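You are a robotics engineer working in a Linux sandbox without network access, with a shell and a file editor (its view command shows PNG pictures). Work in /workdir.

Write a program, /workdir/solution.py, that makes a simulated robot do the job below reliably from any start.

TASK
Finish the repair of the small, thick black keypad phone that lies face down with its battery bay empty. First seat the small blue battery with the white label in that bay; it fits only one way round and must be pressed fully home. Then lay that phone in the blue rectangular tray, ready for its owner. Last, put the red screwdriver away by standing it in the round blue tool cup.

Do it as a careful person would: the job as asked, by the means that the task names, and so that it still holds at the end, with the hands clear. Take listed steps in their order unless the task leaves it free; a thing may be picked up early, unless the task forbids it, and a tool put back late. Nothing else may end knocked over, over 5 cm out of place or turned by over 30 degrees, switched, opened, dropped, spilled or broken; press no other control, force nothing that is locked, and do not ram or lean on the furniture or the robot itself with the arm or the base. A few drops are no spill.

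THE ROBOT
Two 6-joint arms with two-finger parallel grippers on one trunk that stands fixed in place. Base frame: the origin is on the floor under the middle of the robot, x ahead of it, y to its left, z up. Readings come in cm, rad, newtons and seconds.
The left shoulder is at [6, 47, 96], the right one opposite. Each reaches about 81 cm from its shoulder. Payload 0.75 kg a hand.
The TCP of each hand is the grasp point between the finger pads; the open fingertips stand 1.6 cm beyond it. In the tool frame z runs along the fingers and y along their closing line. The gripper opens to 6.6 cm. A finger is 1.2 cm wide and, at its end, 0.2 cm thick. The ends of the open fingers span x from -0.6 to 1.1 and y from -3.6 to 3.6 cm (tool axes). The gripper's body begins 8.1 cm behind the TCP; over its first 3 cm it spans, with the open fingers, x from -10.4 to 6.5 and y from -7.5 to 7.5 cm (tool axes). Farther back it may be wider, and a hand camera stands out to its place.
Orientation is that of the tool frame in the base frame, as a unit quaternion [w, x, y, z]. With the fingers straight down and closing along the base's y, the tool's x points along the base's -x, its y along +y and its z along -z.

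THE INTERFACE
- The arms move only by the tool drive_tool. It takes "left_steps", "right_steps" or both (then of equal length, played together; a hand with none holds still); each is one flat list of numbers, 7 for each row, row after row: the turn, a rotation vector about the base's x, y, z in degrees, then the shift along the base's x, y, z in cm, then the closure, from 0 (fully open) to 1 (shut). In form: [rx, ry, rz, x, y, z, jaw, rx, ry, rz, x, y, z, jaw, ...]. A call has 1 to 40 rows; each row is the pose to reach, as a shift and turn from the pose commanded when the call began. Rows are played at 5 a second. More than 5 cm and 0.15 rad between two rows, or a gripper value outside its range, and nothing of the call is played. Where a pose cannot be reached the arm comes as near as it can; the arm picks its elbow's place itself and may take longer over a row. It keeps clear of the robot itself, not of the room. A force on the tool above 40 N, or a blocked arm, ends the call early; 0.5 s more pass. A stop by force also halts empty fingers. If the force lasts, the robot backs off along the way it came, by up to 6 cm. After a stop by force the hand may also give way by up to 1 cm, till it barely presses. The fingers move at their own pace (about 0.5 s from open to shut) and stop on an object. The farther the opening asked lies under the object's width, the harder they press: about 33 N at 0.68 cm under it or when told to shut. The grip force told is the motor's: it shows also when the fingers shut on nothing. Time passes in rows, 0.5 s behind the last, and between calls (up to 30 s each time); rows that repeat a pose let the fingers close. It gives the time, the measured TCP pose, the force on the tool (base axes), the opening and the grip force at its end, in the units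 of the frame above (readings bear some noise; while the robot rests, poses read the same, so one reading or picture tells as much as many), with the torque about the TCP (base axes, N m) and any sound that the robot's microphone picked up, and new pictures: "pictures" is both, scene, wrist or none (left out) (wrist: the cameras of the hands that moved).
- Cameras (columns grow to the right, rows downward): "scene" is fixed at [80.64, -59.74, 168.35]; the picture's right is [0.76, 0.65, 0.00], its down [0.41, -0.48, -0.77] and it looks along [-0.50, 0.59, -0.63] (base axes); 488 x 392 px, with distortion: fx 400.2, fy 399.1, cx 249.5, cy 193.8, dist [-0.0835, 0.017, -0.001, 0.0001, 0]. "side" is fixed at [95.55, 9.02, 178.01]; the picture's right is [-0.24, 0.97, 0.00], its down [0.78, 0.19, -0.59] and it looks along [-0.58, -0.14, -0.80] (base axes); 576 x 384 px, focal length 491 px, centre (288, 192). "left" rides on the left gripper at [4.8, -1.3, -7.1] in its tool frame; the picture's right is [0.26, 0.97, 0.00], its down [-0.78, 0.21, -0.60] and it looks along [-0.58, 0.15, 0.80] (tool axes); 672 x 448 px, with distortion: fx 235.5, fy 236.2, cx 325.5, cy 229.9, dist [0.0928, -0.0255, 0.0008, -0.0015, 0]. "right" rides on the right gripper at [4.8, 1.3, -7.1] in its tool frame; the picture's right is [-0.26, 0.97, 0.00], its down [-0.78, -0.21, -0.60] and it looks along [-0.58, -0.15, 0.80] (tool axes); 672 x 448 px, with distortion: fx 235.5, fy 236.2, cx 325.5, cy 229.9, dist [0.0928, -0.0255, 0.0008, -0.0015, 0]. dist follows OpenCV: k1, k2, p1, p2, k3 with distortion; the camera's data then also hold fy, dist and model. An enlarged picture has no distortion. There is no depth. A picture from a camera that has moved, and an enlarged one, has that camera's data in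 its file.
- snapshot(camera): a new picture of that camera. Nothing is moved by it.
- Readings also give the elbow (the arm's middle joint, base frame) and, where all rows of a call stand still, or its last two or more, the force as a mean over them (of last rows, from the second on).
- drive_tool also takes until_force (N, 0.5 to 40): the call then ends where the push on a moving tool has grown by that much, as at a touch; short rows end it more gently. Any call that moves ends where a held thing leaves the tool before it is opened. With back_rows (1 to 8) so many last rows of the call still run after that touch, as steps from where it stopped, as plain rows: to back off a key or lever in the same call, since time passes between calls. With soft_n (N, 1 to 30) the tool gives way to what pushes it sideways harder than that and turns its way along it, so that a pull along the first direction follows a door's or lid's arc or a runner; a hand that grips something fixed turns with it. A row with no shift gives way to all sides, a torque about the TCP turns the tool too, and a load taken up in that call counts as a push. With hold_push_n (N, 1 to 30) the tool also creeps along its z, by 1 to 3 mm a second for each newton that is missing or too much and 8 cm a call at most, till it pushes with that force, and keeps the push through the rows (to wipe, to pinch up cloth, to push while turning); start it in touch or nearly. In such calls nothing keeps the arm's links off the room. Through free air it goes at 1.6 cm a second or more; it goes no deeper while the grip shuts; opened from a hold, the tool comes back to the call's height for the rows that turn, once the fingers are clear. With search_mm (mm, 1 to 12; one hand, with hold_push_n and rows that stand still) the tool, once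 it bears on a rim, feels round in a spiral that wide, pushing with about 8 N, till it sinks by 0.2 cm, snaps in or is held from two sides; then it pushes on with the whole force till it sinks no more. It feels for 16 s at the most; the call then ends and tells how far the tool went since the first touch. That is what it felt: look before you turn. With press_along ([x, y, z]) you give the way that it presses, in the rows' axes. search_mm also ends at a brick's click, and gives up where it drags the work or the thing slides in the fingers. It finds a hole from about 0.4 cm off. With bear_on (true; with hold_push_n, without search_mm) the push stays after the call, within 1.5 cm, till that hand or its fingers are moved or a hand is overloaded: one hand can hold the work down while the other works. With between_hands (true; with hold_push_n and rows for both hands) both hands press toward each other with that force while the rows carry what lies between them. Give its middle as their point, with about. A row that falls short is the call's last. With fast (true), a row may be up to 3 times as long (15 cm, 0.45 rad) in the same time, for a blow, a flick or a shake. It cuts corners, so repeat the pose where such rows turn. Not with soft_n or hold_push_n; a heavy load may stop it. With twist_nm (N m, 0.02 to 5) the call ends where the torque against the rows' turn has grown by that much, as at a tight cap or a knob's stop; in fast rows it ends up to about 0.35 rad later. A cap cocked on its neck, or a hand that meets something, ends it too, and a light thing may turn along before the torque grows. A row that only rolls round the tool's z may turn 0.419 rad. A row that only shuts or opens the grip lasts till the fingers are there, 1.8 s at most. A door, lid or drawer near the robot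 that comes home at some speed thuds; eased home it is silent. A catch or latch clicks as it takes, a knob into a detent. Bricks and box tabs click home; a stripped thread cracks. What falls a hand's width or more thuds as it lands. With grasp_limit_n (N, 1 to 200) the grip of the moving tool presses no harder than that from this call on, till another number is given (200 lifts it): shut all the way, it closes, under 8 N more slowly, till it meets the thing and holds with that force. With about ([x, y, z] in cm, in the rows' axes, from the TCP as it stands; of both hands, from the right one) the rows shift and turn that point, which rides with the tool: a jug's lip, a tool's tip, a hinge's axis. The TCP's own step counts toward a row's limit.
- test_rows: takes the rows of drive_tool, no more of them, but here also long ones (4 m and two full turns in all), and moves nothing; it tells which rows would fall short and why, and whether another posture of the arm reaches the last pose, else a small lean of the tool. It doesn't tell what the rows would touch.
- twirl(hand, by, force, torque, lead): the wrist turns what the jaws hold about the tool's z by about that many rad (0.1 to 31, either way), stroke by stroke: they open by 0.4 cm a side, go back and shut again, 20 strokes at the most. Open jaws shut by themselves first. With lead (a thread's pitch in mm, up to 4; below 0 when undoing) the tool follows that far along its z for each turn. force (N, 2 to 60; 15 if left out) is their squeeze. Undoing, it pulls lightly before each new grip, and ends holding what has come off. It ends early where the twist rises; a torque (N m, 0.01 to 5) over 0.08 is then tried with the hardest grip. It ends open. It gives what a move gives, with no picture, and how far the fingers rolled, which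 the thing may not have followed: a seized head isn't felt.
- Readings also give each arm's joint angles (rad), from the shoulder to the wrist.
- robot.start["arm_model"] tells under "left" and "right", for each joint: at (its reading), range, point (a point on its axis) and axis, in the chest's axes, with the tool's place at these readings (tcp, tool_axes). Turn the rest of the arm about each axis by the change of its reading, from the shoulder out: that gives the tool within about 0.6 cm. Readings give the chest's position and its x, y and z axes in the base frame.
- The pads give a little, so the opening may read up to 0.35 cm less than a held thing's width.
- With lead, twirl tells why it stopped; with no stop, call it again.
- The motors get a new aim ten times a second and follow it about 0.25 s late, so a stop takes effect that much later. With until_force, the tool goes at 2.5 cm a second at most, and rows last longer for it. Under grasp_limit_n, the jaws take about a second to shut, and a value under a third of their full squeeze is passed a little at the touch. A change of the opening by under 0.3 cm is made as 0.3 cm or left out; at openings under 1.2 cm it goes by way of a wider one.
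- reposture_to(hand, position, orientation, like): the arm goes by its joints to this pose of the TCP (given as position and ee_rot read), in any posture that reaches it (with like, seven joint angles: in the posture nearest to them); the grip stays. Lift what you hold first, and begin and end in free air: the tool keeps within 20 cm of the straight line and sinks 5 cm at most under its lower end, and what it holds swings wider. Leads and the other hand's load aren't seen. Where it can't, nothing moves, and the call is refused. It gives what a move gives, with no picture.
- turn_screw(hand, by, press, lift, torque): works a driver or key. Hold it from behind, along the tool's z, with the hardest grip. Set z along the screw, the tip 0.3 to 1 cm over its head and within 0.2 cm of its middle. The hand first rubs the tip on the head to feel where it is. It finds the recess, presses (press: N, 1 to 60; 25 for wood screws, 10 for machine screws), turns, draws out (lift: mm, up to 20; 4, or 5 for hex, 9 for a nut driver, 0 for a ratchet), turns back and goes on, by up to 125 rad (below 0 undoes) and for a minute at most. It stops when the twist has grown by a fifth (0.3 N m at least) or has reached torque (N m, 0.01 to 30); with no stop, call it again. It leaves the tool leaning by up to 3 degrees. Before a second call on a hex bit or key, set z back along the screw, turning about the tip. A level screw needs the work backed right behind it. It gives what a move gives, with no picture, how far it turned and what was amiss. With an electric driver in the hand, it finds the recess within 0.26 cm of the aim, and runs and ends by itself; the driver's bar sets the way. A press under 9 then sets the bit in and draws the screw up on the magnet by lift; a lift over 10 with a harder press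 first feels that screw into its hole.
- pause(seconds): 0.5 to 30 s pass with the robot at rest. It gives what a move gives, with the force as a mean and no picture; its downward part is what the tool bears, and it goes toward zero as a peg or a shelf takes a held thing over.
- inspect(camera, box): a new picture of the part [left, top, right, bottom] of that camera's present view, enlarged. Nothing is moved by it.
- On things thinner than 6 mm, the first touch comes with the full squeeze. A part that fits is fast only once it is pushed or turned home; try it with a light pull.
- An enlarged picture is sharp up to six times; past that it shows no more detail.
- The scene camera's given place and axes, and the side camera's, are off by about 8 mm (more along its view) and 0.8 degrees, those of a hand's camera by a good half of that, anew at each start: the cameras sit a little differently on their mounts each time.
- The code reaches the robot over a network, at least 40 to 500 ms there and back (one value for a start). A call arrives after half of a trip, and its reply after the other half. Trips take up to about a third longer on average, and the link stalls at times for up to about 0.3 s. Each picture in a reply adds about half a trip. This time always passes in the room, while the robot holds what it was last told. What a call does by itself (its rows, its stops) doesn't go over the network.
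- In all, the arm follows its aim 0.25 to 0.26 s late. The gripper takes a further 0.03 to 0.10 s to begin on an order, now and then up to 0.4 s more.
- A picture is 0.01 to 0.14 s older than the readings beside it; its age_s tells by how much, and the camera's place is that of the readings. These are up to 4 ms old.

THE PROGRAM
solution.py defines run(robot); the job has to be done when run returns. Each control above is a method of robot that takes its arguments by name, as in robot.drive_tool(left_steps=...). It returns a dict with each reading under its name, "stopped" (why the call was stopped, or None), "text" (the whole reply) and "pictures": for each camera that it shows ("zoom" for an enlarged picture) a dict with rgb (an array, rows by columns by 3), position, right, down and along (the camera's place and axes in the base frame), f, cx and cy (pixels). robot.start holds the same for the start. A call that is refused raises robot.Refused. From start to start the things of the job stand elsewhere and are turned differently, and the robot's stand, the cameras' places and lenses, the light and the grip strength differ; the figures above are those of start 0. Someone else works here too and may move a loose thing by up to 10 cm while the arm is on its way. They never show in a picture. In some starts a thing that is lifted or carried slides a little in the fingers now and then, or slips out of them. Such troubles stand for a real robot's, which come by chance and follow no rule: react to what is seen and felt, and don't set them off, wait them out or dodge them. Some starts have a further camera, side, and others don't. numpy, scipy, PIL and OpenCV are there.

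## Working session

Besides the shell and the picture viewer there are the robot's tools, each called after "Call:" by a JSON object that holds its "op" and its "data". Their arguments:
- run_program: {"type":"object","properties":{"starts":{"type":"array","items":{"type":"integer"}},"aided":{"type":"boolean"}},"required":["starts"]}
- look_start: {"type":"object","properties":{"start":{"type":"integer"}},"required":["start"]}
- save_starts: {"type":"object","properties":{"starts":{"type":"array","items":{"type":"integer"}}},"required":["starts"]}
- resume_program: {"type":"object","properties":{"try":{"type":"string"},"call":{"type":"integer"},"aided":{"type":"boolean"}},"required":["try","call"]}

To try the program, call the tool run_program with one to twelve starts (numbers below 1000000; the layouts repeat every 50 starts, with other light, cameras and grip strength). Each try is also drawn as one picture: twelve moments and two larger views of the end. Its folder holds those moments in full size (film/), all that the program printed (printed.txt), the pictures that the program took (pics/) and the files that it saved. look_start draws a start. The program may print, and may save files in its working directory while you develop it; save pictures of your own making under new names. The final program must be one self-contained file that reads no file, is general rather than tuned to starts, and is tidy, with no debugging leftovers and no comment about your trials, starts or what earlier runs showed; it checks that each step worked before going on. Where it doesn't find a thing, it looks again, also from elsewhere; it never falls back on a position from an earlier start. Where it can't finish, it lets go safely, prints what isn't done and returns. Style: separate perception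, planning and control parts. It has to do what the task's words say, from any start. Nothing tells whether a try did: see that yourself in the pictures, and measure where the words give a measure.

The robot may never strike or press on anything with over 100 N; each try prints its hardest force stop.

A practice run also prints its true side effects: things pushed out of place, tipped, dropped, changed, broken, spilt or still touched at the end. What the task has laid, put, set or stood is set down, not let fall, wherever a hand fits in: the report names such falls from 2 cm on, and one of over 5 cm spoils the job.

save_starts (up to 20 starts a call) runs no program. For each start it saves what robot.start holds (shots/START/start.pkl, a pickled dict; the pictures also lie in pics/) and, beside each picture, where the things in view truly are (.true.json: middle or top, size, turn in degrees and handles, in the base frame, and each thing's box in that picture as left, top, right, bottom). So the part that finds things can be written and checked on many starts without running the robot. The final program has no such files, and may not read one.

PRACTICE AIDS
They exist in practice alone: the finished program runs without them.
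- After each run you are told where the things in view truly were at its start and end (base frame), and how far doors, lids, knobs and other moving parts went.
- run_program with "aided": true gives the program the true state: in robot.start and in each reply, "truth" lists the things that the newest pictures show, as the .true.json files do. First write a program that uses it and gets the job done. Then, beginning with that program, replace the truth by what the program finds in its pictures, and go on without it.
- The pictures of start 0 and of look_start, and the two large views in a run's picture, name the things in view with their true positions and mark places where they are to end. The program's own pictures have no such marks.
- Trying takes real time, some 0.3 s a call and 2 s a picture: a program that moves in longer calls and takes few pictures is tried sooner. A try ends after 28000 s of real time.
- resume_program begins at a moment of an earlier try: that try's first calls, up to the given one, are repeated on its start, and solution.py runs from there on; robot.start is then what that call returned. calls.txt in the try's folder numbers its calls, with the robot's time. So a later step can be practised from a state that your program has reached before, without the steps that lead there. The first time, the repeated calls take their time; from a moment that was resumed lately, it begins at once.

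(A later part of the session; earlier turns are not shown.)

Call:
{"op": "run_program", "data": {"starts": [672,673,674,675,676,677,678,679,680,681], "aided": true}}

```text
start 672: the program ran to its end; ended at 246 s after 142 calls; force stops 0; side effects: none; picture: runs/060_start672/film.png
truly, at the start (base frame, cm): keypad phone middle [45.1, -8.4, 90.7], turned 158.0 degrees; blue parts tray middle [37.1, 17.4, 91.7], turned -42.0 degrees; red screwdriver middle [46.2, 3.6, 90.5], turned 62.0 degrees; blue tool cup middle [64.2, 3.6, 94.3], turned 2.0 degrees; blue battery middle [49.0, -23.0, 90.3], turned -90.0 degrees; swivel cap middle [51.3, 0.9, 90.6], turned to -0.0 degrees (shut 0.0, open 360.0)
truly, at the end (base frame, cm): keypad phone middle [36.1, 18.2, 91.1], turned -41.0 degrees; blue parts tray middle [37.1, 17.4, 91.7], turned -43.0 degrees; red screwdriver middle [46.2, 3.6, 90.5], turned 62.0 degrees; blue tool cup middle [64.2, 3.6, 94.3], turned 2.0 degrees; blue battery middle [35.0, 17.0, 91.5], turned -40.0 degrees; silver middle frame middle [59.6, 26.2, 90.3], turned -2.0 degrees
truly, parts that move: swivel cap turns from 0 (shut) to 360 (open) degrees: -0 at the start, -0 to -0 on the way, -0 at the end; swivel cap turns from 0 (shut) to 360 (open) degrees: -0 at the start, -0 to -0 on the way, -0 at the end; swivel cap turns from 0 (shut) to 360 (open) degrees: 0 at the start, 0 to 0 on the way, 0 at the end; tweezers leg turns from 0 (shut) to 3 (open) degrees: 3 at the start, 3 to 3 on the way, 3 at the end; power button slides from 0 (shut) to 1 (open) mm: -0 at the start, -0 to -0 on the way, -0 at the end; left board screw turns from 0 (shut) to 1080 (open) degrees: 0 at the start, 0 to 0 on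 the way, 0 at the end; right board screw turns from 0 (shut) to 1080 (open) degrees: 0 at the start, 0 to 0 on the way, 0 at the end
Done: the battery is home, the phone lies in the tray and the screwdriver stands in the cup.

start 673: the program ran to its end; ended at 249 s after 164 calls; force stops 0; side effects: none; picture: runs/060_start673/film.png
truly, at the start (base frame, cm): keypad phone middle [37.1, 2.4, 90.7], turned 6.0 degrees; blue parts tray middle [33.0, 30.8, 91.7], turned -115.0 degrees; red screwdriver middle [50.1, 11.6, 90.5], turned -74.0 degrees; blue tool cup middle [53.9, 20.6, 94.3], turned -84.0 degrees; swivel cap middle [44.6, 10.0, 90.6], turned to -0.0 degrees (shut 0.0, open 360.0); silver middle frame middle [54.6, 36.2, 90.3], turned -2.0 degrees; torch box lid middle [67.6, -41.6, 95.3], turned to -0.0 degrees (shut 0.0, open 105.0); old screen middle [61.1, -31.5, 90.1], turned -91.0 degrees; white glue tube middle [62.0, -31.1, 91.4], turned -78.0 degrees; head torch middle [67.5, -41.8, 92.3], turned -84.0 degrees; blue battery middle [44.0, -13.0, 90.3], turned -90.0 degrees
truly, at the end (base frame, cm): keypad phone middle [32.3, 30.3, 91.1], turned 72.0 degrees; blue parts tray middle [33.0, 30.8, 91.7], turned -115.0 degrees; red screwdriver middle [50.1, 11.6, 90.5], turned -74.0 degrees; blue tool cup middle [53.9, 20.6, 94.3], turned -84.0 degrees; blue battery middle [33.8, 29.8, 91.5], turned 69.0 degrees; silver middle frame middle [54.6, 36.2, 90.3], turned -2.0 degrees; swivel cap middle [44.6, 10.0, 90.6], turned to -0.0 degrees (shut 0.0, open 360.0); old screen middle [61.1, -31.5, 90.1], turned -91.0 degrees; white glue tube middle [62.0, -31.1, 91.4], turned -78.0 degrees
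truly, parts that move: swivel cap turns from 0 (shut) to 360 (open) degrees: -0 at the start, -0 to -0 on the way, -0 at the end; torch box lid turns from 0 (shut) to 105 (open) degrees: -0 at the start, -0 to -0 on the way, -0 at the end; power button slides from 0 (shut) to 1 (open) mm: -0 at the start, -0 to -0 on the way, -0 at the end; swivel cap turns from 0 (shut) to 360 (open) degrees: -0 at the start, -0 to -0 on the way, -0 at the end; swivel cap turns from 0 (shut) to 360 (open) degrees: 0 at the start, 0 to 0 on the way, 0 at the end; tweezers leg turns from 0 (shut) to 3 (open) degrees: 3 at the start, 3 to 3 on the way, 3 at the end
Done: the battery is home, the phone lies in the tray and the screwdriver stands in the cup.

start 674: the program ran to its end; ended at 281 s after 164 calls; force stops 0; side effects: none; picture: runs/060_start674/film.png
truly, at the start (base frame, cm): keypad phone middle [41.6, -7.1, 90.7], turned -172.0 degrees; blue parts tray middle [39.5, 29.0, 91.7], turned -82.0 degrees; red screwdriver middle [31.8, 2.9, 90.5], turned 49.0 degrees; blue tool cup middle [52.6, 10.0, 94.3], turned -178.0 degrees; swivel cap middle [36.2, -0.8, 90.6], turned to -0.0 degrees (shut 0.0, open 360.0); blue battery middle [44.0, -18.0, 90.3], turned -90.0 degrees; phone battery middle [59.2, -7.1, 90.7], turned -36.0 degrees; opened phone middle [59.9, -6.1, 90.8], turned -36.0 degrees; red work mat top [61.3, -17.3, 90.3], turned -90.0 degrees; silver middle frame middle [54.6, 31.2, 90.3], turned -2.0 degrees
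truly, at the end (base frame, cm): keypad phone middle [39.7, 29.0, 91.1], turned 82.0 degrees; blue parts tray middle [39.5, 29.0, 91.7], turned -82.0 degrees; red screwdriver middle [31.8, 2.9, 90.5], turned 49.0 degrees; blue tool cup middle [52.6, 10.0, 94.3], turned -178.0 degrees; blue battery middle [41.2, 28.7, 91.5], turned 82.0 degrees; silver middle frame middle [54.6, 31.2, 90.3], turned -2.0 degrees; old screen middle [61.1, -36.5, 90.1], turned -91.0 degrees; white glue tube middle [62.0, -36.2, 91.4], turned -78.0 degrees; plum 6.5 inch screen guard middle [60.0, -26.4, 90.0], turned -77.0 degrees
truly, parts that move: swivel cap turns from 0 (shut) to 360 (open) degrees: -0 at the start, -0 to -0 on the way, -0 at the end; power button slides from 0 (shut) to 1 (open) mm: -0 at the start, -0 to -0 on the way, -0 at the end; left board screw turns from 0 (shut) to 1080 (open) degrees: 0 at the start, 0 to 0 on the way, 0 at the end; swivel cap turns from 0 (shut) to 360 (open) degrees: -0 at the start, -0 to -0 on the way, -0 at the end; swivel cap turns from 0 (shut) to 360 (open) degrees: 0 at the start, 0 to 0 on the way, 0 at the end; tweezers leg turns from 0 (shut) to 3 (open) degrees: 3 at the start, 3 to 3 on the way, 3 at the end; remover switch slides from 0 (shut) to 6 (open) mm: -0 at the start, -0 to -0 on the way, -0 at the end
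Done: the battery is home, the phone lies in the tray and the screwdriver stands in the cup.

start 675: the program ran to its end; ended at 460 s after 258 calls; force stops 0; side effects: none; picture: runs/060_start675/film.png
truly, at the start (base frame, cm): keypad phone middle [35.5, -10.8, 90.7], turned 107.0 degrees; blue parts tray middle [32.3, 10.0, 91.7], turned 68.0 degrees; red screwdriver middle [44.2, 3.0, 90.5], turned 167.0 degrees; blue tool cup middle [54.2, 3.1, 94.3], turned 161.0 degrees; swivel cap middle [45.5, 8.6, 90.6], turned to -0.0 degrees (shut 0.0, open 360.0); blue battery middle [44.0, -28.0, 90.3], turned -90.0 degrees; phone battery middle [59.2, -17.1, 90.7], turned -36.0 degrees; silver middle frame middle [54.6, 21.2, 90.3], turned -2.0 degrees; opened phone middle [59.9, -16.1, 90.8], turned -36.0 degrees; red work mat top [61.3, -27.3, 90.3], turned -90.0 degrees
truly, at the end (base frame, cm): keypad phone middle [32.6, 9.8, 91.1], turned -113.0 degrees; blue parts tray middle [32.3, 10.0, 91.7], turned 68.0 degrees; red screwdriver middle [44.2, 3.0, 90.5], turned 167.0 degrees; blue tool cup middle [54.2, 3.1, 94.3], turned 161.0 degrees; blue battery middle [31.1, 10.4, 91.5], turned -112.0 degrees; power button middle [34.3, 6.2, 91.1], slid to -0.0 (shut 0.0, open 0.1); silver middle frame middle [54.6, 21.2, 90.3], turned -2.0 degrees; plum 6.5 inch screen guard middle [60.0, -36.4, 90.0], turned -77.0 degrees; old screen middle [61.0, -46.5, 90.1], turned -91.0 degrees; swivel cap middle [45.5, 8.6, 90.6], turned to -0.0 degrees (shut 0.0, open 360.0); white glue tube middle [62.0, -46.2, 91.4], turned -78.0 degrees
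truly, parts that move: swivel cap turns from 0 (shut) to 360 (open) degrees: -0 at the start, -0 to -0 on the way, -0 at the end; swivel cap turns from 0 (shut) to 360 (open) degrees: -0 at the start, -0 to -0 on the way, -0 at the end; tweezers leg turns from 0 (shut) to 3 (open) degrees: 3 at the start, 3 to 3 on the way, 3 at the end; swivel cap turns from 0 (shut) to 360 (open) degrees: 0 at the start, 0 to 0 on the way, 0 at the end; power button slides from 0 (shut) to 1 (open) mm: -0 at the start, -0 to -0 on the way, -0 at the end; SIM tray slides from 0 (shut) to 22 (open) mm: 0 at the start, 0 to 0 on the way, 0 at the end
Done: the battery is home, the phone lies in the tray and the screwdriver stands in the cup.

start 676: the program ran to its end; ended at 789 s after 373 calls; force stops 0; side effects: none; picture: runs/060_start676/film.png
truly, at the start (base frame, cm): keypad phone middle [37.6, -8.3, 90.7], turned -49.0 degrees; blue parts tray middle [43.0, 24.2, 91.7], turned -162.0 degrees; red screwdriver middle [40.4, 5.8, 90.5], turned -70.0 degrees; blue tool cup middle [61.1, 7.5, 94.3], turned -90.0 degrees; swivel cap middle [35.0, 3.8, 90.6], turned to -0.0 degrees (shut 0.0, open 360.0); blue battery middle [44.0, -18.0, 90.3], turned -90.0 degrees; phone battery middle [59.2, -7.1, 90.7], turned -36.0 degrees; opened phone middle [59.9, -6.1, 90.8], turned -36.0 degrees; red work mat top [61.3, -17.3, 90.3], turned -90.0 degrees; silver middle frame middle [54.6, 31.2, 90.3], turned -2.0 degrees
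truly, at the end (base frame, cm): keypad phone middle [40.4, -4.9, 90.7], turned 169.0 degrees; blue parts tray middle [43.0, 24.2, 91.7], turned -162.0 degrees; red screwdriver middle [40.4, 5.8, 90.5], turned -70.0 degrees; blue tool cup middle [61.1, 7.5, 94.3], turned -90.0 degrees; silver middle frame middle [54.6, 31.2, 90.3], turned -2.0 degrees; old screen middle [61.1, -36.5, 90.1], turned -91.0 degrees; white glue tube middle [62.0, -36.1, 91.4], turned -78.0 degrees; plum 6.5 inch screen guard middle [60.0, -26.4, 90.0], turned -77.0 degrees; swivel cap middle [35.0, 3.8, 90.6], turned to -0.0 degrees (shut 0.0, open 360.0)
truly, parts that move: swivel cap turns from 0 (shut) to 360 (open) degrees: -0 at the start, -0 to -0 on the way, -0 at the end; swivel cap turns from 0 (shut) to 360 (open) degrees: -0 at the start, -0 to -0 on the way, -0 at the end; swivel cap turns from 0 (shut) to 360 (open) degrees: 0 at the start, 0 to 0 on the way, 0 at the end; power button slides from 0 (shut) to 1 (open) mm: -0 at the start, -0 to -0 on the way, -0 at the end; right board screw turns from 0 (shut) to 1080 (open) degrees: 0 at the start, 0 to 0 on the way, 0 at the end; tweezers leg turns from 0 (shut) to 3 (open) degrees: 3 at the start, 3 to 3 on the way, 3 at the end; SIM tray slides from 0 (shut) to 22 (open) mm: 0 at the start, 0 to 0 on the way, 0 at the end; remover switch slides from 0 (shut) to 6 (open) mm: -0 at the start, -0 to -0 on the way, -0 at the end
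Not done: laying the phone in the tray, standing the screwdriver in the cup; cannot find the phone with its battery

start 677: the program ran to its end; ended at 308 s after 178 calls; force stops 0; side effects: none; picture: runs/060_start677/film.png
truly, at the start (base frame, cm): keypad phone middle [40.1, 5.9, 90.7], turned 89.0 degrees; blue parts tray middle [36.8, 24.1, 91.7], turned -17.0 degrees; red screwdriver middle [41.1, 12.1, 90.5], turned 96.0 degrees; blue tool cup middle [57.7, 17.5, 94.3], turned 4.0 degrees; swivel cap middle [46.9, 12.7, 90.6], turned to -0.0 degrees (shut 0.0, open 360.0); silver middle frame middle [59.6, 36.2, 90.3], turned -2.0 degrees
truly, at the end (base frame, cm): keypad phone middle [36.6, 24.7, 91.1], turned -17.0 degrees; blue parts tray middle [36.8, 24.1, 91.7], turned -17.0 degrees; red screwdriver middle [41.1, 12.1, 90.5], turned 96.0 degrees; blue tool cup middle [57.7, 17.5, 94.3], turned 4.0 degrees; power button middle [40.0, 26.8, 91.1], slid to -0.0 (shut 0.0, open 0.1); blue battery middle [36.2, 23.3, 91.5], turned -17.0 degrees; silver middle frame middle [59.6, 36.2, 90.3], turned -2.0 degrees; swivel cap middle [46.9, 12.7, 90.6], turned to -0.0 degrees (shut 0.0, open 360.0)
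truly, parts that move: swivel cap turns from 0 (shut) to 360 (open) degrees: -0 at the start, -0 to -0 on the way, -0 at the end; power button slides from 0 (shut) to 1 (open) mm: -0 at the start, -0 to -0 on the way, -0 at the end; swivel cap turns from 0 (shut) to 360 (open) degrees: -0 at the start, -0 to -0 on the way, -0 at the end; swivel cap turns from 0 (shut) to 360 (open) degrees: 0 at the start, 0 to 0 on the way, 0 at the end; tweezers leg turns from 0 (shut) to 3 (open) degrees: 3 at the start, 3 to 3 on the way, 3 at the end; left board screw turns from 0 (shut) to 1080 (open) degrees: 0 at the start, 0 to 0 on the way, 0 at the end
Done: the battery is home, the phone lies in the tray and the screwdriver stands in the cup.

start 678: the program ran to its end; ended at 197 s after 127 calls; force stops 0; side effects: none; picture: runs/060_start678/film.png
truly, at the start (base frame, cm): keypad phone middle [29.9, -4.5, 90.7], turned -112.0 degrees; blue parts tray middle [45.7, 14.3, 91.7], turned 95.0 degrees; red screwdriver middle [31.1, 9.0, 90.5], turned 25.0 degrees; blue tool cup middle [59.6, 8.1, 94.3], turned 88.0 degrees; swivel cap middle [33.6, 3.8, 90.6], turned to -0.0 degrees (shut 0.0, open 360.0); blue battery middle [44.0, -18.0, 90.3], turned -90.0 degrees; phone battery middle [59.2, -7.1, 90.7], turned -36.0 degrees; opened phone middle [59.9, -6.1, 90.8], turned -36.0 degrees; red work mat top [61.3, -17.3, 90.3], turned -90.0 degrees; silver middle frame middle [54.6, 31.2, 90.3], turned -2.0 degrees
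truly, at the end (base frame, cm): keypad phone middle [45.8, 15.6, 91.1], turned -83.0 degrees; blue parts tray middle [45.7, 14.3, 91.7], turned 94.0 degrees; red screwdriver middle [31.1, 9.0, 90.5], turned 25.0 degrees; blue tool cup middle [59.6, 8.1, 94.3], turned 88.0 degrees; blue battery middle [44.3, 15.4, 91.5], turned -83.0 degrees; silver middle frame middle [54.6, 31.2, 90.3], turned -2.0 degrees; old screen middle [61.1, -36.5, 90.1], turned -91.0 degrees; white glue tube middle [62.0, -36.2, 91.4], turned -78.0 degrees; swivel cap middle [33.6, 3.8, 90.6], turned to -0.0 degrees (shut 0.0, open 360.0); plum 6.5 inch screen guard middle [60.0, -26.4, 90.0], turned -77.0 degrees
truly, parts that move: swivel cap turns from 0 (shut) to 360 (open) degrees: -0 at the start, -0 to -0 on the way, -0 at the end; power button slides from 0 (shut) to 1 (open) mm: -0 at the start, -0 to -0 on the way, -0 at the end; left board screw turns from 0 (shut) to 1080 (open) degrees: 0 at the start, 0 to 0 on the way, 0 at the end; right board screw turns from 0 (shut) to 1080 (open) degrees: 0 at the start, 0 to 0 on the way, 0 at the end; swivel cap turns from 0 (shut) to 360 (open) degrees: -0 at the start, -0 to -0 on the way, -0 at the end; swivel cap turns from 0 (shut) to 360 (open) degrees: 0 at the start, 0 to 0 on the way, 0 at the end; tweezers leg turns from 0 (shut) to 3 (open) degrees: 3 at the start, 3 to 3 on the way, 3 at the end
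Done: the battery is home, the phone lies in the tray and the screwdriver stands in the cup.

start 679: the program ran to its end; ended at 271 s after 152 calls; force stops 0; side effects: none; picture: runs/060_start679/film.png
truly, at the start (base frame, cm): keypad phone middle [36.4, 0.3, 90.7], turned -116.0 degrees; blue parts tray middle [43.9, 33.6, 91.7], turned -178.0 degrees; red screwdriver middle [48.7, 20.4, 90.5], turned 135.0 degrees; blue tool cup middle [61.1, 12.5, 94.3], turned -90.0 degrees; swivel cap middle [52.8, 24.5, 90.6], turned to -0.0 degrees (shut 0.0, open 360.0); silver middle frame middle [54.6, 36.2, 90.3], turned -2.0 degrees; torch box lid middle [67.6, -41.6, 95.3], turned to -0.0 degrees (shut 0.0, open 105.0); old screen middle [61.1, -31.5, 90.1], turned -91.0 degrees; white glue tube middle [62.0, -31.1, 91.4], turned -78.0 degrees; head torch middle [67.5, -41.8, 92.3], turned -84.0 degrees; blue battery middle [44.0, -13.0, 90.3], turned -90.0 degrees
truly, at the end (base frame, cm): keypad phone middle [44.0, 33.7, 91.1], turned 2.0 degrees; blue parts tray middle [43.9, 33.6, 91.7], turned -178.0 degrees; red screwdriver middle [48.7, 20.4, 90.5], turned 135.0 degrees; blue tool cup middle [61.1, 12.5, 94.3], turned -90.0 degrees; blue battery middle [44.1, 32.2, 91.5], turned 3.0 degrees; silver middle frame middle [54.6, 36.2, 90.3], turned -2.0 degrees; swivel cap middle [52.8, 24.5, 90.6], turned to -0.0 degrees (shut 0.0, open 360.0); old screen middle [61.1, -31.5, 90.1], turned -91.0 degrees; white glue tube middle [62.0, -31.1, 91.4], turned -78.0 degrees
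truly, parts that move: swivel cap turns from 0 (shut) to 360 (open) degrees: -0 at the start, -0 to -0 on the way, -0 at the end; torch box lid turns from 0 (shut) to 105 (open) degrees: -0 at the start, -0 to -0 on the way, -0 at the end; swivel cap turns from 0 (shut) to 360 (open) degrees: -0 at the start, -0 to -0 on the way, -0 at the end; swivel cap turns from 0 (shut) to 360 (open) degrees: 0 at the start, 0 to 0 on the way, 0 at the end; tweezers leg turns from 0 (shut) to 3 (open) degrees: 3 at the start, 3 to 3 on the way, 3 at the end; left board screw turns from 0 (shut) to 1080 (open) degrees: 0 at the start, 0 to 0 on the way, 0 at the end; right board screw turns from 0 (shut) to 1080 (open) degrees: 0 at the start, 0 to 0 on the way, 0 at the end; power button slides from 0 (shut) to 1 (open) mm: -0 at the start, -0 to -0 on the way, -0 at the end
Done: the battery is home, the phone lies in the tray and the screwdriver stands in the cup.

start 680: the program ran to its end; ended at 365 s after 196 calls; force stops 0; side effects: none; picture: runs/060_start680/film.png
truly, at the start (base frame, cm): keypad phone middle [34.3, -6.7, 90.7], turned -87.0 degrees; blue parts tray middle [37.9, 24.4, 91.7], turned 78.0 degrees; red screwdriver middle [46.7, 9.6, 90.5], turned 144.0 degrees; blue tool cup middle [61.1, 7.5, 94.3], turned -90.0 degrees; swivel cap middle [50.1, 14.2, 90.6], turned to -0.0 degrees (shut 0.0, open 360.0); blue battery middle [44.0, -18.0, 90.3], turned -90.0 degrees; old screen middle [61.1, -36.5, 90.1], turned -91.0 degrees; white glue tube middle [62.0, -36.1, 91.4], turned -78.0 degrees; torch box lid middle [67.6, -46.6, 95.3], turned to -0.0 degrees (shut 0.0, open 105.0); silver middle frame middle [54.6,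 31.2, 90.3], turned -2.0 degrees; head torch middle [67.5, -46.8, 92.3], turned -84.0 degrees; plum 6.5 inch screen guard middle [60.0, -26.4, 90.0], turned -77.0 degrees; clear torch box middle [67.6, -46.7, 92.3], turned -84.0 degrees
truly, at the end (base frame, cm): keypad phone middle [38.3, 23.7, 91.1], turned -102.0 degrees; blue parts tray middle [37.9, 24.4, 91.7], turned 78.0 degrees; red screwdriver middle [46.7, 9.6, 90.5], turned 144.0 degrees; blue tool cup middle [61.1, 7.5, 94.3], turned -90.0 degrees; blue battery middle [36.8, 24.1, 91.5], turned -106.0 degrees; power button middle [40.7, 20.5, 91.1], slid to -0.0 (shut 0.0, open 0.1); silver middle frame middle [54.6, 31.2, 90.3], turned -2.0 degrees; swivel cap middle [50.1, 14.2, 90.6], turned to -0.0 degrees (shut 0.0, open 360.0); old screen middle [61.1, -36.5, 90.1], turned -91.0 degrees; white glue tube middle [62.0, -36.1, 91.4], turned -78.0 degrees; plum 6.5 inch screen guard middle [60.0, -26.4, 90.0], turned -77.0 degrees
truly, parts that move: swivel cap turns from 0 (shut) to 360 (open) degrees: -0 at the start, -0 to -0 on the way, -0 at the end; torch box lid turns from 0 (shut) to 105 (open) degrees: -0 at the start, -0 to -0 on the way, -0 at the end; swivel cap turns from 0 (shut) to 360 (open) degrees: -0 at the start, -0 to -0 on the way, -0 at the end; swivel cap turns from 0 (shut) to 360 (open) degrees: 0 at the start, 0 to 0 on the way, 0 at the end; tweezers leg turns from 0 (shut) to 3 (open) degrees: 3 at the start, 3 to 3 on the way, 3 at the end; left board screw turns from 0 (shut) to 1080 (open) degrees: 0 at the start, 0 to 0 on the way, 0 at the end; power button slides from 0 (shut) to 1 (open) mm: -0 at the start, -0 to -0 on the way, -0 at the end; right board screw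 turns from 0 (shut) to 1080 (open) degrees: 0 at the start, 0 to 0 on the way, 0 at the end
Done: the battery is home, the phone lies in the tray and the screwdriver stands in the cup.

start 681: the program ran to its end; ended at 344 s after 179 calls; force stops 0; side effects: none; picture: runs/060_start681/film.png
truly, at the start (base frame, cm): keypad phone middle [35.6, -0.1, 90.7], turned 66.0 degrees; blue parts tray middle [42.1, 15.4, 91.7], turned 178.0 degrees; red screwdriver middle [54.2, 7.2, 90.5], turned -83.0 degrees; blue tool cup middle [66.1, 7.5, 94.3], turned -90.0 degrees; swivel cap middle [48.4, 6.4, 90.6], turned to -0.0 degrees (shut 0.0, open 360.0); blue battery middle [49.0, -18.0, 90.3], turned -90.0 degrees
truly, at the end (base frame, cm): keypad phone middle [46.3, 19.0, 91.1], turned 0.0 degrees; blue parts tray middle [46.2, 19.0, 91.7], turned 179.0 degrees; red screwdriver middle [54.2, 7.2, 90.5], turned -83.0 degrees; blue tool cup middle [66.1, 7.5, 94.3], turned -90.0 degrees; blue battery middle [46.3, 17.4, 91.5], turned 0.0 degrees; silver middle frame middle [59.6, 31.2, 90.3], turned -2.0 degrees
truly, parts that move: swivel cap turns from 0 (shut) to 360 (open) degrees: -0 at the start, -0 to -0 on the way, -0 at the end; swivel cap turns from 0 (shut) to 360 (open) degrees: -0 at the start, -0 to -0 on the way, -0 at the end; tweezers leg turns from 0 (shut) to 3 (open) degrees: 3 at the start, 3 to 3 on the way, 3 at the end; swivel cap turns from 0 (shut) to 360 (open) degrees: 0 at the start, 0 to 0 on the way, 0 at the end; power button slides from 0 (shut) to 1 (open) mm: -0 at the start, -0 to -0 on the way, -0 at the end
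Done: the battery is home, the phone lies in the tray and the screwdriver stands in the cup.
```

```bash
cd /workdir; for d in runs/060*; do echo == $d; grep -E '>>>|DRAG|STOPPED|TRAY |HEARD' $d/log.txt | cut -c1-170 | head -30; done
```

```text
== runs/060_start672
 16   37.4 >>> setback: the phone has moved
 93  156.9 HEARD  snap
 99  163.7 TRAY False [-14.16  16.72   0.     0.     0.   102.53]
126  219.3 >>> OFFSET [ 2.16  1.16  4.4   0.    0.   -2.52]
130  227.8 >>> setback: injected
137  235.2 TRAY True [   1.27    0.12    0.43   -0.61    0.31 -177.63]
137  235.2 TRAY True [   1.27    0.12    0.43   -0.61    0.31 -177.63]
141  239.1 TRAY True [   1.25    0.1     0.38   -1.39   -0.84 -177.54]
141  239.1 >>> Done: the battery is home, the phone lies in the tray and the screwdriver stands in the cup.
== runs/060_start673
 30   50.2 STOPPED stopped in row 17 (right hand): the held thing left the tool; the commanded pose is now the measured one
 30   50.2 >>> setback: the battery slipped out of the fingers
 62   98.1 STOPPED stopped in row 5 (left hand): the held thing left the tool; the commanded pose is now the measured one
 62   98.1 >>> setback: the battery slipped out of the fingers
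 94  149.8 >>> setback: the battery lies askew
118  185.9 HEARD  snap
124  192.6 TRAY False [-25.18 -14.42   0.     0.     0.   -58.73]
148  222.8 >>> OFFSET [-3.4  -0.68  4.4   0.    0.   -8.09]
152  231.4 >>> setback: injected
159  236.5 TRAY True [-0.73  0.42  0.43 -0.28 -0.65  7.11]
159  236.5 TRAY True [-0.73  0.42  0.43 -0.28 -0.65  7.11]
163  242.3 TRAY True [-0.74  0.42  0.42 -0.33 -0.67  7.11]
163  242.3 >>> Done: the battery is home, the phone lies in the tray and the screwdriver stands in the cup.
== runs/060_start674
 66  108.9 HEARD  snap
 72  115.9 TRAY False [-37.32   1.02   0.     0.     0.    90.36]
131  216.3 >>> OFFSET [ -2.65  -3.7    4.4    0.     0.   -19.84]
135  227.1 >>> setback: injected
143  240.2 TRAY False [ -0.49  -1.8    2.12 -15.6   -2.02 -15.84]
147  247.1 DRAG phone with its battery [-1.85  0.24 -0.  ] [ 41.11  28.6   92.13 -10.02 -14.08  81.16] tilt 16
159  270.1 TRAY True [ -0.05  -0.15   0.45  -0.24  -0.52 -15.94]
163  276.2 TRAY True [ -0.06  -0.16   0.45  -0.24  -0.24 -15.99]
163  276.2 >>> Done: the battery is home, the phone lies in the tray and the screwdriver stands in the cup.
== runs/060_start675
 59  107.4 STOPPED stopped in row 27 (right hand): the held thing left the tool; the commanded pose is now the measured one
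 59  107.4 >>> setback: the battery slipped out of the fingers
126  243.3 DRAG battery [ 1.29 -4.83  0.  ] [ 29.69 -12.99  90.81   2.45 -21.56  10.93] tilt 22
192  345.8 HEARD  snap
198  352.8 TRAY False [-13.18  -6.18   0.     0.     0.   -65.76]
226  404.9 >>> OFFSET [-0.3  -2.11  4.4   0.    0.   -3.  ]
230  413.3 >>> setback: injected
237  422.1 TRAY False [ -0.29  -1.23   1.99  -1.07  24.47 175.42]
241  426.6 DRAG phone with its battery [-1.05  0.73 -0.  ] [  33.9    10.25   91.96   11.5   -14.7  -114.24] tilt 16
253  447.5 TRAY True [ -0.09  -0.31   0.4   -0.72   0.21 179.55]
257  451.4 TRAY True [ -0.09  -0.3    0.4   -0.81   0.26 179.54]
257  451.4 >>> Done: the battery is home, the phone lies in the tray and the screwdriver stands in the cup.
== runs/060_start676
 65  110.0 STOPPED stopped in row 29 (right hand): the held thing left the tool; the commanded pose is now the measured one
 65  110.0 >>> setback: the battery slipped out of the fingers
 76  121.8 DRAG battery [ 1.04 -3.86  0.  ] [ 30.85 -14.83  90.     0.     0.    42.82] tilt 0
135  214.8 HEARD  snap
141  222.2 TRAY False [-17.9  -28.34   0.     0.     0.   -18.71]
164  265.4 STOPPED stopped in row 13 (left hand): the held thing left the tool; the commanded pose is now the measured one
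164  265.4 >>> setback: the phone with its battery slipped out of the fingers
217  396.8 >>> setback: cannot find the phone with its battery
267  522.6 >>> setback: cannot find the phone with its battery
319  649.8 >>> setback: cannot find the phone with its battery
372  780.9 >>> setback: cannot find the phone with its battery
372  780.9 >>> Not done: laying the phone in the tray, standing the screwdriver in the cup; cannot find the phone with its battery
== runs/060_start677
 16   35.5 DRAG battery [-1.06  1.06  0.  ] [ 48.92 -12.43  90.    -0.    -0.   -90.09] tilt 0
 27   54.9 >>> setback: no grip brings the battery there
115  200.5 HEARD  snap
121  207.1 TRAY False [  -6.4    23.41    0.     -0.     -0.   -164.55]
143  249.2 >>> OFFSET [ 0.17 -5.63  4.4   0.    0.   -0.31]
147  257.1 >>> setback: injected
155  269.5 TRAY False [   0.62   -1.89    2.05    1.26  -26.38 -178.05]
159  273.2 DRAG phone with its battery [ 0.06 -1.99 -0.  ] [ 36.57  25.71  92.05  16.71  -1.68 -16.77] tilt 17
173  298.0 TRAY True [  0.36  -0.51   0.42  -0.05  -0.14 179.17]
177  301.4 TRAY True [  0.35  -0.5    0.43  -0.03  -0.1  179.13]
177  301.4 >>> Done: the battery is home, the phone lies in the tray and the screwdriver stands in the cup.
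== runs/060_start678
 59   83.1 HEARD  snap
 65   90.3 TRAY False [-17.84  17.29   0.     0.     0.   152.82]
 91  135.8 >>> OFFSET [ 2.14 -0.91  4.4   0.    0.   -0.29]
 95  143.6 >>> setback: injected
104  156.6 TRAY False [   1.28   -1.06    2.02    0.56  -23.29 -174.31]
108  160.0 DRAG phone with its battery [-0.97 -1.34 -0.  ] [ 46.66  15.76  91.98  12.19 -11.87 -80.29] tilt 16
122  185.7 TRAY True [   1.26   -0.22    0.42   -0.38    0.3  -177.33]
126  188.9 TRAY True [   1.27   -0.21    0.44   -0.75    0.23 -177.4 ]
126  188.9 >>> Done: the battery is home, the phone lies in the tray and the screwdriver stands in the cup.
== runs/060_start679
 59  109.7 STOPPED stopped in row 7 (right hand): the held thing left the tool; the commanded pose is now the measured one
 59  109.7 >>> setback: the battery slipped out of the fingers
 75  132.3 HEARD  snap
 81  139.6 TRAY False [ -5.34 -29.71   0.     0.     0.   -80.43]
106  194.0 >>> OFFSET [-4.67  1.82  4.4   0.    0.   -7.34]
110  203.6 >>> setback: injected
117  212.0 TRAY False [-4.48  2.02  3.5  -0.36 -0.98 -7.58]
151  262.6 TRAY True [ 0.13  0.13  0.39  0.01 -1.16 -0.03]
151  262.6 >>> Done: the battery is home, the phone lies in the tray and the screwdriver stands in the cup.
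== runs/060_start680
 71  122.7 HEARD  snap
 79  132.3 STOPPED stopped in row 4 (right hand): the held thing left the tool; the commanded pose is now the measured one
 79  132.3 HEARD  pop
 79  132.3 >>> setback: the battery slipped out of the fingers
 98  160.3 HEARD  snap
104  167.4 TRAY False [-24.13  -1.18   0.     0.     0.   -75.63]
131  220.8 >>> OFFSET [-1.14 -3.91  4.4   0.    0.   -1.7 ]
135  231.2 >>> setback: injected
174  323.6 TRAY False [  -1.06   -1.86    2.07   -0.14  -26.11 -177.97]
178  328.2 DRAG phone with its battery [-1.6   1.42 -0.  ] [  39.43   23.09   92.06   12.12  -14.47 -101.01] tilt 17
191  354.1 TRAY True [ -0.56  -0.49   0.42  -0.17  -0.02 179.41]
195  358.6 TRAY True [ -0.57  -0.49   0.43  -0.02  -0.15 179.37]
195  358.6 >>> Done: the battery is home, the phone lies in the tray and the screwdriver stands in the cup.
== runs/060_start681
 20   43.3 >>> setback: the tray has moved
 90  174.1 HEARD  snap
 96  182.1 TRAY False [ -9.36 -18.43   0.     0.     0.     1.  ]
125  238.8 >>> OFFSET [-2.95  3.54  4.4   0.    0.    2.15]
129  249.1 >>> setback: injected
137  263.0 TRAY False [-2.91  3.56  3.56 -0.3  -0.05  3.07]
178  335.0 TRAY True [ 0.06 -0.1   0.47 -0.26  0.07  0.51]
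178  335.0 >>> Done: the battery is home, the phone lies in the tray and the screwdriver stands in the cup.
```

View /workdir/runs/060_start676/film.png

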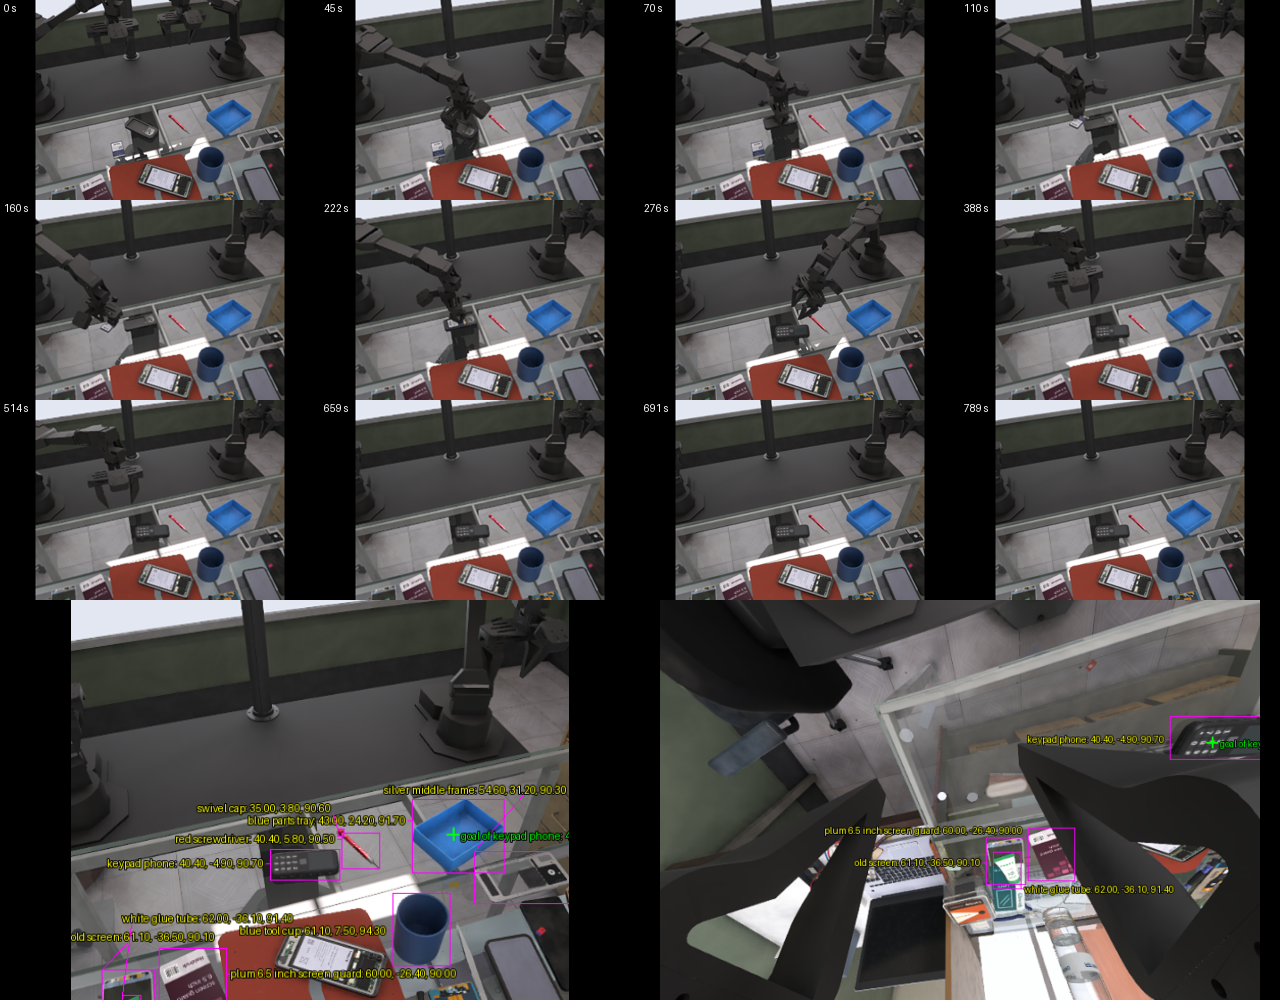

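```bash
cd /workdir; sed -n '/^14[0-9] /,/^16[0-9] /p' runs/060_start676/log.txt | cut -c1-200 | head -80; grep -n -A45 '^ 6[0-9] ' runs/060_start680/log.txt | cut -c1-200 | awk 'NR<=75'; ls runs/060_start676/pics | sed -n '1,400p' | grep png | tr '\n' ' '
```

```text
140  222.2 v046_PhoneB doubt 1.2602957332492333 sup 0.97 seen 0.95 delta [-0.04  0.08  0.    0.06  0.26 -0.18] TRUE err (-0.4 0.6 0.2) foot 90.0
140  222.2   lean right [-0.43  1.6   1.27] dz 0.02
141  222.2 v047_Batter doubt 1.2167340240910811 sup 1.00 seen 1.00 delta [ 0.   -0.02 -0.11 -0.05 -0.28 -0.03] TRUE err (-0.4 0.6 0.3) foot 90.9
141  222.2   lean right [-0.43  1.6   1.27] dz 0.02
141  222.2 BAY True [-0.   -0.1   0.    0.08 -0.42  0.08]
141  222.2 TRAY False [-17.9  -28.34   0.     0.     0.   -18.71]
141  222.2 PLAN phone with its battery left cost 3.8 y -0.2 tilt -24 roll 0 cam -1 goal tilt 24
142  230.4   travel right [ 25.   -40.89 113.  ] err [0.5  0.44 0.56] 3.0 q [ 0.31 -0.26  1.57  0.02  1.86  0.33]
143  231.5   viewpoint ['phone w'] [0.   0.   4.32]
145  242.2   travel left [34.37 -6.49 96.13] err [-0.04  0.18  0.01] 1.2 q [-1.01  0.89  0.71 -0.23  1.22 -2.53]
146  242.2 v048_Loaded doubt 2.135317972510783 sup 0.97 seen 1.00 delta [ 0.52 -0.03 -0.21  1.21  2.1   0.65] TRUE err (0.2 0.5 0.9) foot 90.0
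146  242.2   lean left [-1.22 -2.09  0.  ] dz 0.16
148  242.2 v049_Cup doubt 2.0 sup 0.84 seen 1.00 delta [-0.06  0.15  0.23 -0.84 -0.26  0.  ] TRUE err (0.2 -1.2 90.0) foot 90.0
148  242.2   watch []
150  242.2 v050_Tray doubt 2.0 sup 0.94 seen 1.00 delta [ 0.01  0.03  0.03  0.09 -0.09  0.07] TRUE err (0.1 -1.0 -180.0) foot 90.0
150  242.2   watch []
150  242.2 PLAN phone with its battery left cost 4.0 y -0.2 tilt -24 roll 0 cam -1 goal tilt 24
151  246.1   viewpoint ['phone w'] [0.   0.   1.82]
152  247.9   travel left [35.11 -6.66 93.63] err [-0.02  0.11  0.12] 0.2 q [-0.99  0.94  0.7  -0.26  1.19 -2.51]
153  247.9 v051_Loaded doubt 0.8 sup 0.96 seen 0.96 delta [-0.04  0.   -0.01 -0.21  0.15 -0.11] TRUE err (0.4 0.4 0.8) foot 90.0
153  247.9   lean left [-1.01 -2.24 -0.01] dz 0.18
154  249.4   settle [0.02 0.09 0.14] 0.1 h 2.24
155  251.3     slide [-0.1   0.03  0.07] 0.3
156  252.8     slide [-0.03  0.03 -0.08] 0.4
157  254.3     slide [ 0.15 -0.12 -0.07] 0.5
158  255.7     slide [-0.06 -0.04 -0.22] 0.3
158  255.7   settle [-0.06 -0.04 -0.22] 0.3 h 0.06
159  255.7 v052_Loaded doubt 0.3 sup 0.91 seen 0.91 delta [-0.   -0.03  0.   -0.18 -0.16 -0.01] TRUE err (0.4 0.4 0.8) foot 90.0
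159  255.7   lean left [-0.83 -2.08 -0.01] dz 0.18
160  257.6     slide [-0.02  0.06  0.06] 0.2
76: 60  107.1   travel right [34.57 -8.91 94.82] err [ 0.15 -0.01  0.4 ] 2.4 q [ 0.88  0.59  1.2   0.12  1.29 -0.77]
77: 61  107.1 v022_Phone doubt 2.826821650318174 sup 0.98 seen 0.85 delta [ 0.11  0.04  0.1   0.66 -0.27  0.1 ] TRUE err (0.1 -0.0 -1.0) foot 90.0
78: 61  107.1   lean right [-1.36  0.66 -2.93] dz -0.04
79: 61  107.1 PLAN battery right cost 0.2 y -0.0 tilt 6 roll 0 cam -1 goal tilt 6
80: 62  107.1 v023_held sup 1.00 seen 0.92 delta [ 0.09 -0.15 -0.32 -0.39 -1.06 -0.14]
81: 62  107.1   viewpoint ['phone'] [-1.33 -1.33  1.5 ]
82: 63  111.3   travel right [33.27 -3.42 94.45] err [-0.05 -0.1   0.04] 0.3 q [ 0.98  0.7   1.04  0.09  1.3  -0.67]
83: 64  111.3 v024_Phone doubt 0.65905360430671 sup 1.00 seen 0.71 delta [-0.14 -0.04  0.03 -0.34  0.1   0.02] TRUE err (-0.0 -0.1 -0.9) foot 90.0
84: 64  111.3   lean right [-1.02  0.56 -2.93] dz -0.09
85: 65  114.9     slide [ 0.01  0.04 -0.06] 0.2
86: 65  114.9   settle [ 0.01  0.04 -0.06] 0.2 h 1.71
87: 66  116.6     slide [-0.05  0.04  0.01] 0.2
88: 66  116.6   settle [-0.05  0.04  0.01] 0.2 h 1.57
89: 67  116.6 v025_held sup 1.00 seen 0.94 delta [-0.01 -0.05 -0.02  0.06  0.02  0.02]
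90: 68  116.6 v026_Phone doubt 0.3 sup 1.00 seen 0.69 delta [ 0.02  0.03 -0.03  0.13 -0.    0.09] TRUE err (-0.0 -0.0 -0.9) foot 90.0
91: 68  116.6   lean right [-1.15  0.56 -2.93] dz -0.06
92: 69  119.3     slide [ 0.02 -0.01  0.2 ] 0.2
93- 70  121.0     slide [ 0.04  0.02 -0.21] 0.3
94- 71  122.7 HEARD  snap
95- 71  122.7     slide [ 0.03  0.01 -0.26] 0.3
96- 72  124.3     slide [ 0.02  0.   -0.23] 0.2
97- 72  124.3   settle [ 0.02  0.   -0.23] 0.2 h 0.93
98- 73  124.3 v027_held sup 1.00 seen 0.94 delta [-0.02  0.02 -0.01  0.13 -0.05  0.01]
99- 74  124.3 v028_Phone doubt 0.3 sup 0.99 seen 0.74 delta [-0.02 -0.03  0.06 -0.22 -0.    0.16] TRUE err (-0.0 -0.1 -0.7) foot 90.0
100- 74  124.3   lean right [-0.93  0.57 -2.93] dz -0.12
101- 75  127.1     slide [-0.08 -0.03 -0.04] 0.3
102- 76  128.8     slide [ 0.05 -0.01  0.04] 0.1
103- 76  128.8   settle [ 0.05 -0.01  0.04] 0.1 h 1.21
104- 77  128.8 v029_held sup 1.00 seen 0.94 delta [ 0.02 -0.03  0.03 -0.2  -0.04  0.07]
105- 78  128.8 v030_Phone doubt 0.3 sup 0.99 seen 0.74 delta [ 0.06 -0.07  0.38 -0.37 -0.19  0.13] TRUE err (0.0 -0.0 -0.6) foot 90.4
106- 78  128.8   lean right [-0.56  0.77 -2.93] dz -0.50
107- 79  132.3 STOPPED stopped in row 4 (right hand): the held thing left the tool; the commanded pose is now the measured one
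108- 79  132.3 HEARD  pop
109- 79  132.3 >>> setback: the battery slipped out of the fingers
110- 80  134.6     slide [-0.02 -0.06 -0.42] 0.7
111- 83  136.2 v031_Batter doubt 2.0 sup 1.00 seen 1.00 delta [ 0.    0.01 -0.03  0.27  0.02  0.06] TRUE err (-0.0 0.1 -0.6) foot 91.0
112- 83  136.2   lean right [-0.56  0.77 -2.93] dz -0.50
113- 84  138.8   viewpoint ['phone', 'battery'] [0.  0.  1.5]
114- 85  140.7   travel right [34.56 -2.1  95.26] err [ 0.05  0.08 -0.17] 0.1 q [ 0.98  0.78  0.87  0.06  1.39 -0.63]
115- 86  140.7 v032_PhoneB doubt 2.115047471019695 sup 0.97 seen 1.00 delta [-0.18  0.11 -0.46  0.68  0.1   2.03] TRUE err (-0.1 0.1 -0.5) foot 90.0
116- 86  140.7   lean right [-1.23  0.63 -2.93] dz -0.03
117- 87  140.7 v033_Batter doubt 2.019244843082151 sup 1.00 seen 1.00 delta [ 0.11 -0.11  0.47 -0.7  -0.18 -2.04] TRUE err (-0.1 0.1 -0.6) foot 91.0
118- 87  140.7   lean right [-1.23  0.63 -2.93] dz -0.03
119- 87  140.7 BAY True [ 0.04  0.02  0.11  0.03  0.17 -3.07]
120- 89  144.4   viewpoint ['phone', 'battery'] [0. 0. 2.]
121- 90  146.2   travel right [34.5  -2.2  95.16] err [ 0.01 -0.02 -0.26] 0.1 q [ 0.98  0.76  0.92  0.07  1.35 -0.7 ]
122- 91  146.2 v034_PhoneB doubt 1.2658603233734655 sup 0.97 seen 1.00 delta [ 0.02 -0.01  0.05 -0.06 -0.07 -0.06] TRUE err (-0.0 0.0 -0.6) foot 90.0
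123- 91  146.2   lean right [-1.18  0.7  -2.93] dz -0.08
124- 92  146.2 v035_Batter doubt 1.2 sup 1.00 seen 1.00 delta [ 0.01  0.02 -0.01  0.11  0.01  0.02] TRUE err (-0.0 0.1 -0.6) foot 91.0
125- 92  146.2   lean right [-1.18  0.7  -2.93] dz -0.08
126- 92  146.2 BAY True [ 0.04  0.04  0.1   0.14  0.17 -3.06]
127- 94  151.4     slide [-0.05 -0.1   0.21] 0.2
128- 95  153.1     slide [-0.05 -0.01  0.45] 0.5
129- 96  154.7     slide [0.1  0.06 0.17] 0.6
130- 97  156.4     slide [-0.04 -0.08 -0.28] 0.5
131- 97  156.4   settle [-0.04 -0.08 -0.28] 0.5 h 1.58
132- 98  160.3 HEARD  snap
133- 98  160.3 FORCE right [7.2, 11.5, 13.4]
134- 98  160.3 PRESS 8 True h 1.37
135- 99  162.4     slide [-0.14 -0.12 -0.95] 0.9
136-100  164.0     slide [ 0.    0.02 -0.45] 0.6
137-101  165.7   viewpoint ['phone', 'battery'] [0. 0. 2.]
000_left.png 000_right.png 000_scene.png 000_side.png 004_zoom.png 007_zoom.png 008_side.png 009_zoom.png 010_zoom.png 011_zoom.png 012_zoom.png 013_zoom.png 015_zoom.png 016_zoom.png 021_zoom.png 022_zoom.png 023_zoom.png 024_zoom.png 025_zoom.png 029_zoom.png 037_zoom.png 045_zoom.png 047_zoom.png 057_zoom.png 058_zoom.png 059_zoom.png 060_zoom.png 061_zoom.png 065_zoom.png 072_zoom.png 079_zoom.png 083_right.png 084_zoom.png 088_zoom.png 089_zoom.png 092_zoom.png 093_zoom.png 101_right.png 102_zoom.png 106_zoom.png 107_zoom.png 111_zoom.png 112_zoom.png 113_zoom.png 114_zoom.png 115_zoom.png 116_zoom.png 119_zoom.png 120_zoom.png 128_zoom.png 132_zoom.png 135_zoom.png 136_zoom.png 138_zoom.png 144_zoom.png 145_zoom.png 149_zoom.png 150_zoom.png 157_zoom.png 158_zoom.png 167_zoom.png 169_zoom.png 175_zoom.png 176_zoom.png 177_zoom.png 178_zoom.png 179_zoom.png 182_zoom.png 189_zoom.png 193_zoom.png 196_left.png 197_zoom.png 199_zoom.png 200_side.png 201_zoom.png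 202_scene.png 203_zoom.png 204_zoom.png 205_zoom.png 206_zoom.png 207_zoom.png 208_zoom.png 209_zoom.png 213_zoom.png 214_zoom.png 215_side.png 216_scene.png 217_zoom.png 218_zoom.png 219_zoom.png 220_zoom.png 221_zoom.png 222_zoom.png 223_zoom.png 227_left.png 230_left.png 234_left.png 237_left.png 238_zoom.png 243_right.png 246_right.png 250_right.png 253_right.png 255_left.png 256_zoom.png 257_zoom.png 258_side.png 259_scene.png 260_zoom.png 261_zoom.png 262_zoom.png 263_zoom.png 264_zoom.png 265_zoom.png 267_zoom.png 269_zoom.png 270_side.png 271_scene.png 272_zoom.png 273_zoom.png 274_zoom.png 275_zoom.png 276_zoom.png 277_zoom.png 280_left.png 284_left.png 287_left.png 290_left.png 295_right.png 298_right.png 299_zoom.png 300_zoom.png 304_right.png 307_right.png 310_zoom.png 311_zoom.png 312_zoom.png 313_zoom.png 314_zoom.png 315_side.png 316_scene.png 317_zoom.png 318_zoom.png 319_zoom.png 320_zoom.png 321_zoom.png 322_zoom.png 323_zoom.png 324_zoom.png 325_side.png 326_scene.png 327_zoom.png 328_zoom.png 329_zoom.png 330_zoom.png 331_zoom.png 332_zoom.png 335_left.png 339_left.png 342_left.png 345_left.png 346_zoom.png 347_zoom.png 352_right.png 355_right.png 358_right.png 361_right.png 363_zoom.png 364_zoom.png 366_zoom.png 367_zoom.png 368_zoom.png 369_side.png 370_scene.png 371_zoom.png 372_zoom.png 373_zoom.png 374_zoom.png 375_zoom.png 376_zoom.png 377_zoom.png 378_zoom.png 379_zoom.png 380_side.png 381_scene.png 382_zoom.png 383_zoom.png 384_zoom.png 385_zoom.png 386_zoom.png 387_zoom.png 388_zoom.png 391_left.png 394_left.png 398_left.png 401_left.png 402_zoom.png 403_zoom.png 407_right.png 410_right.png 
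```

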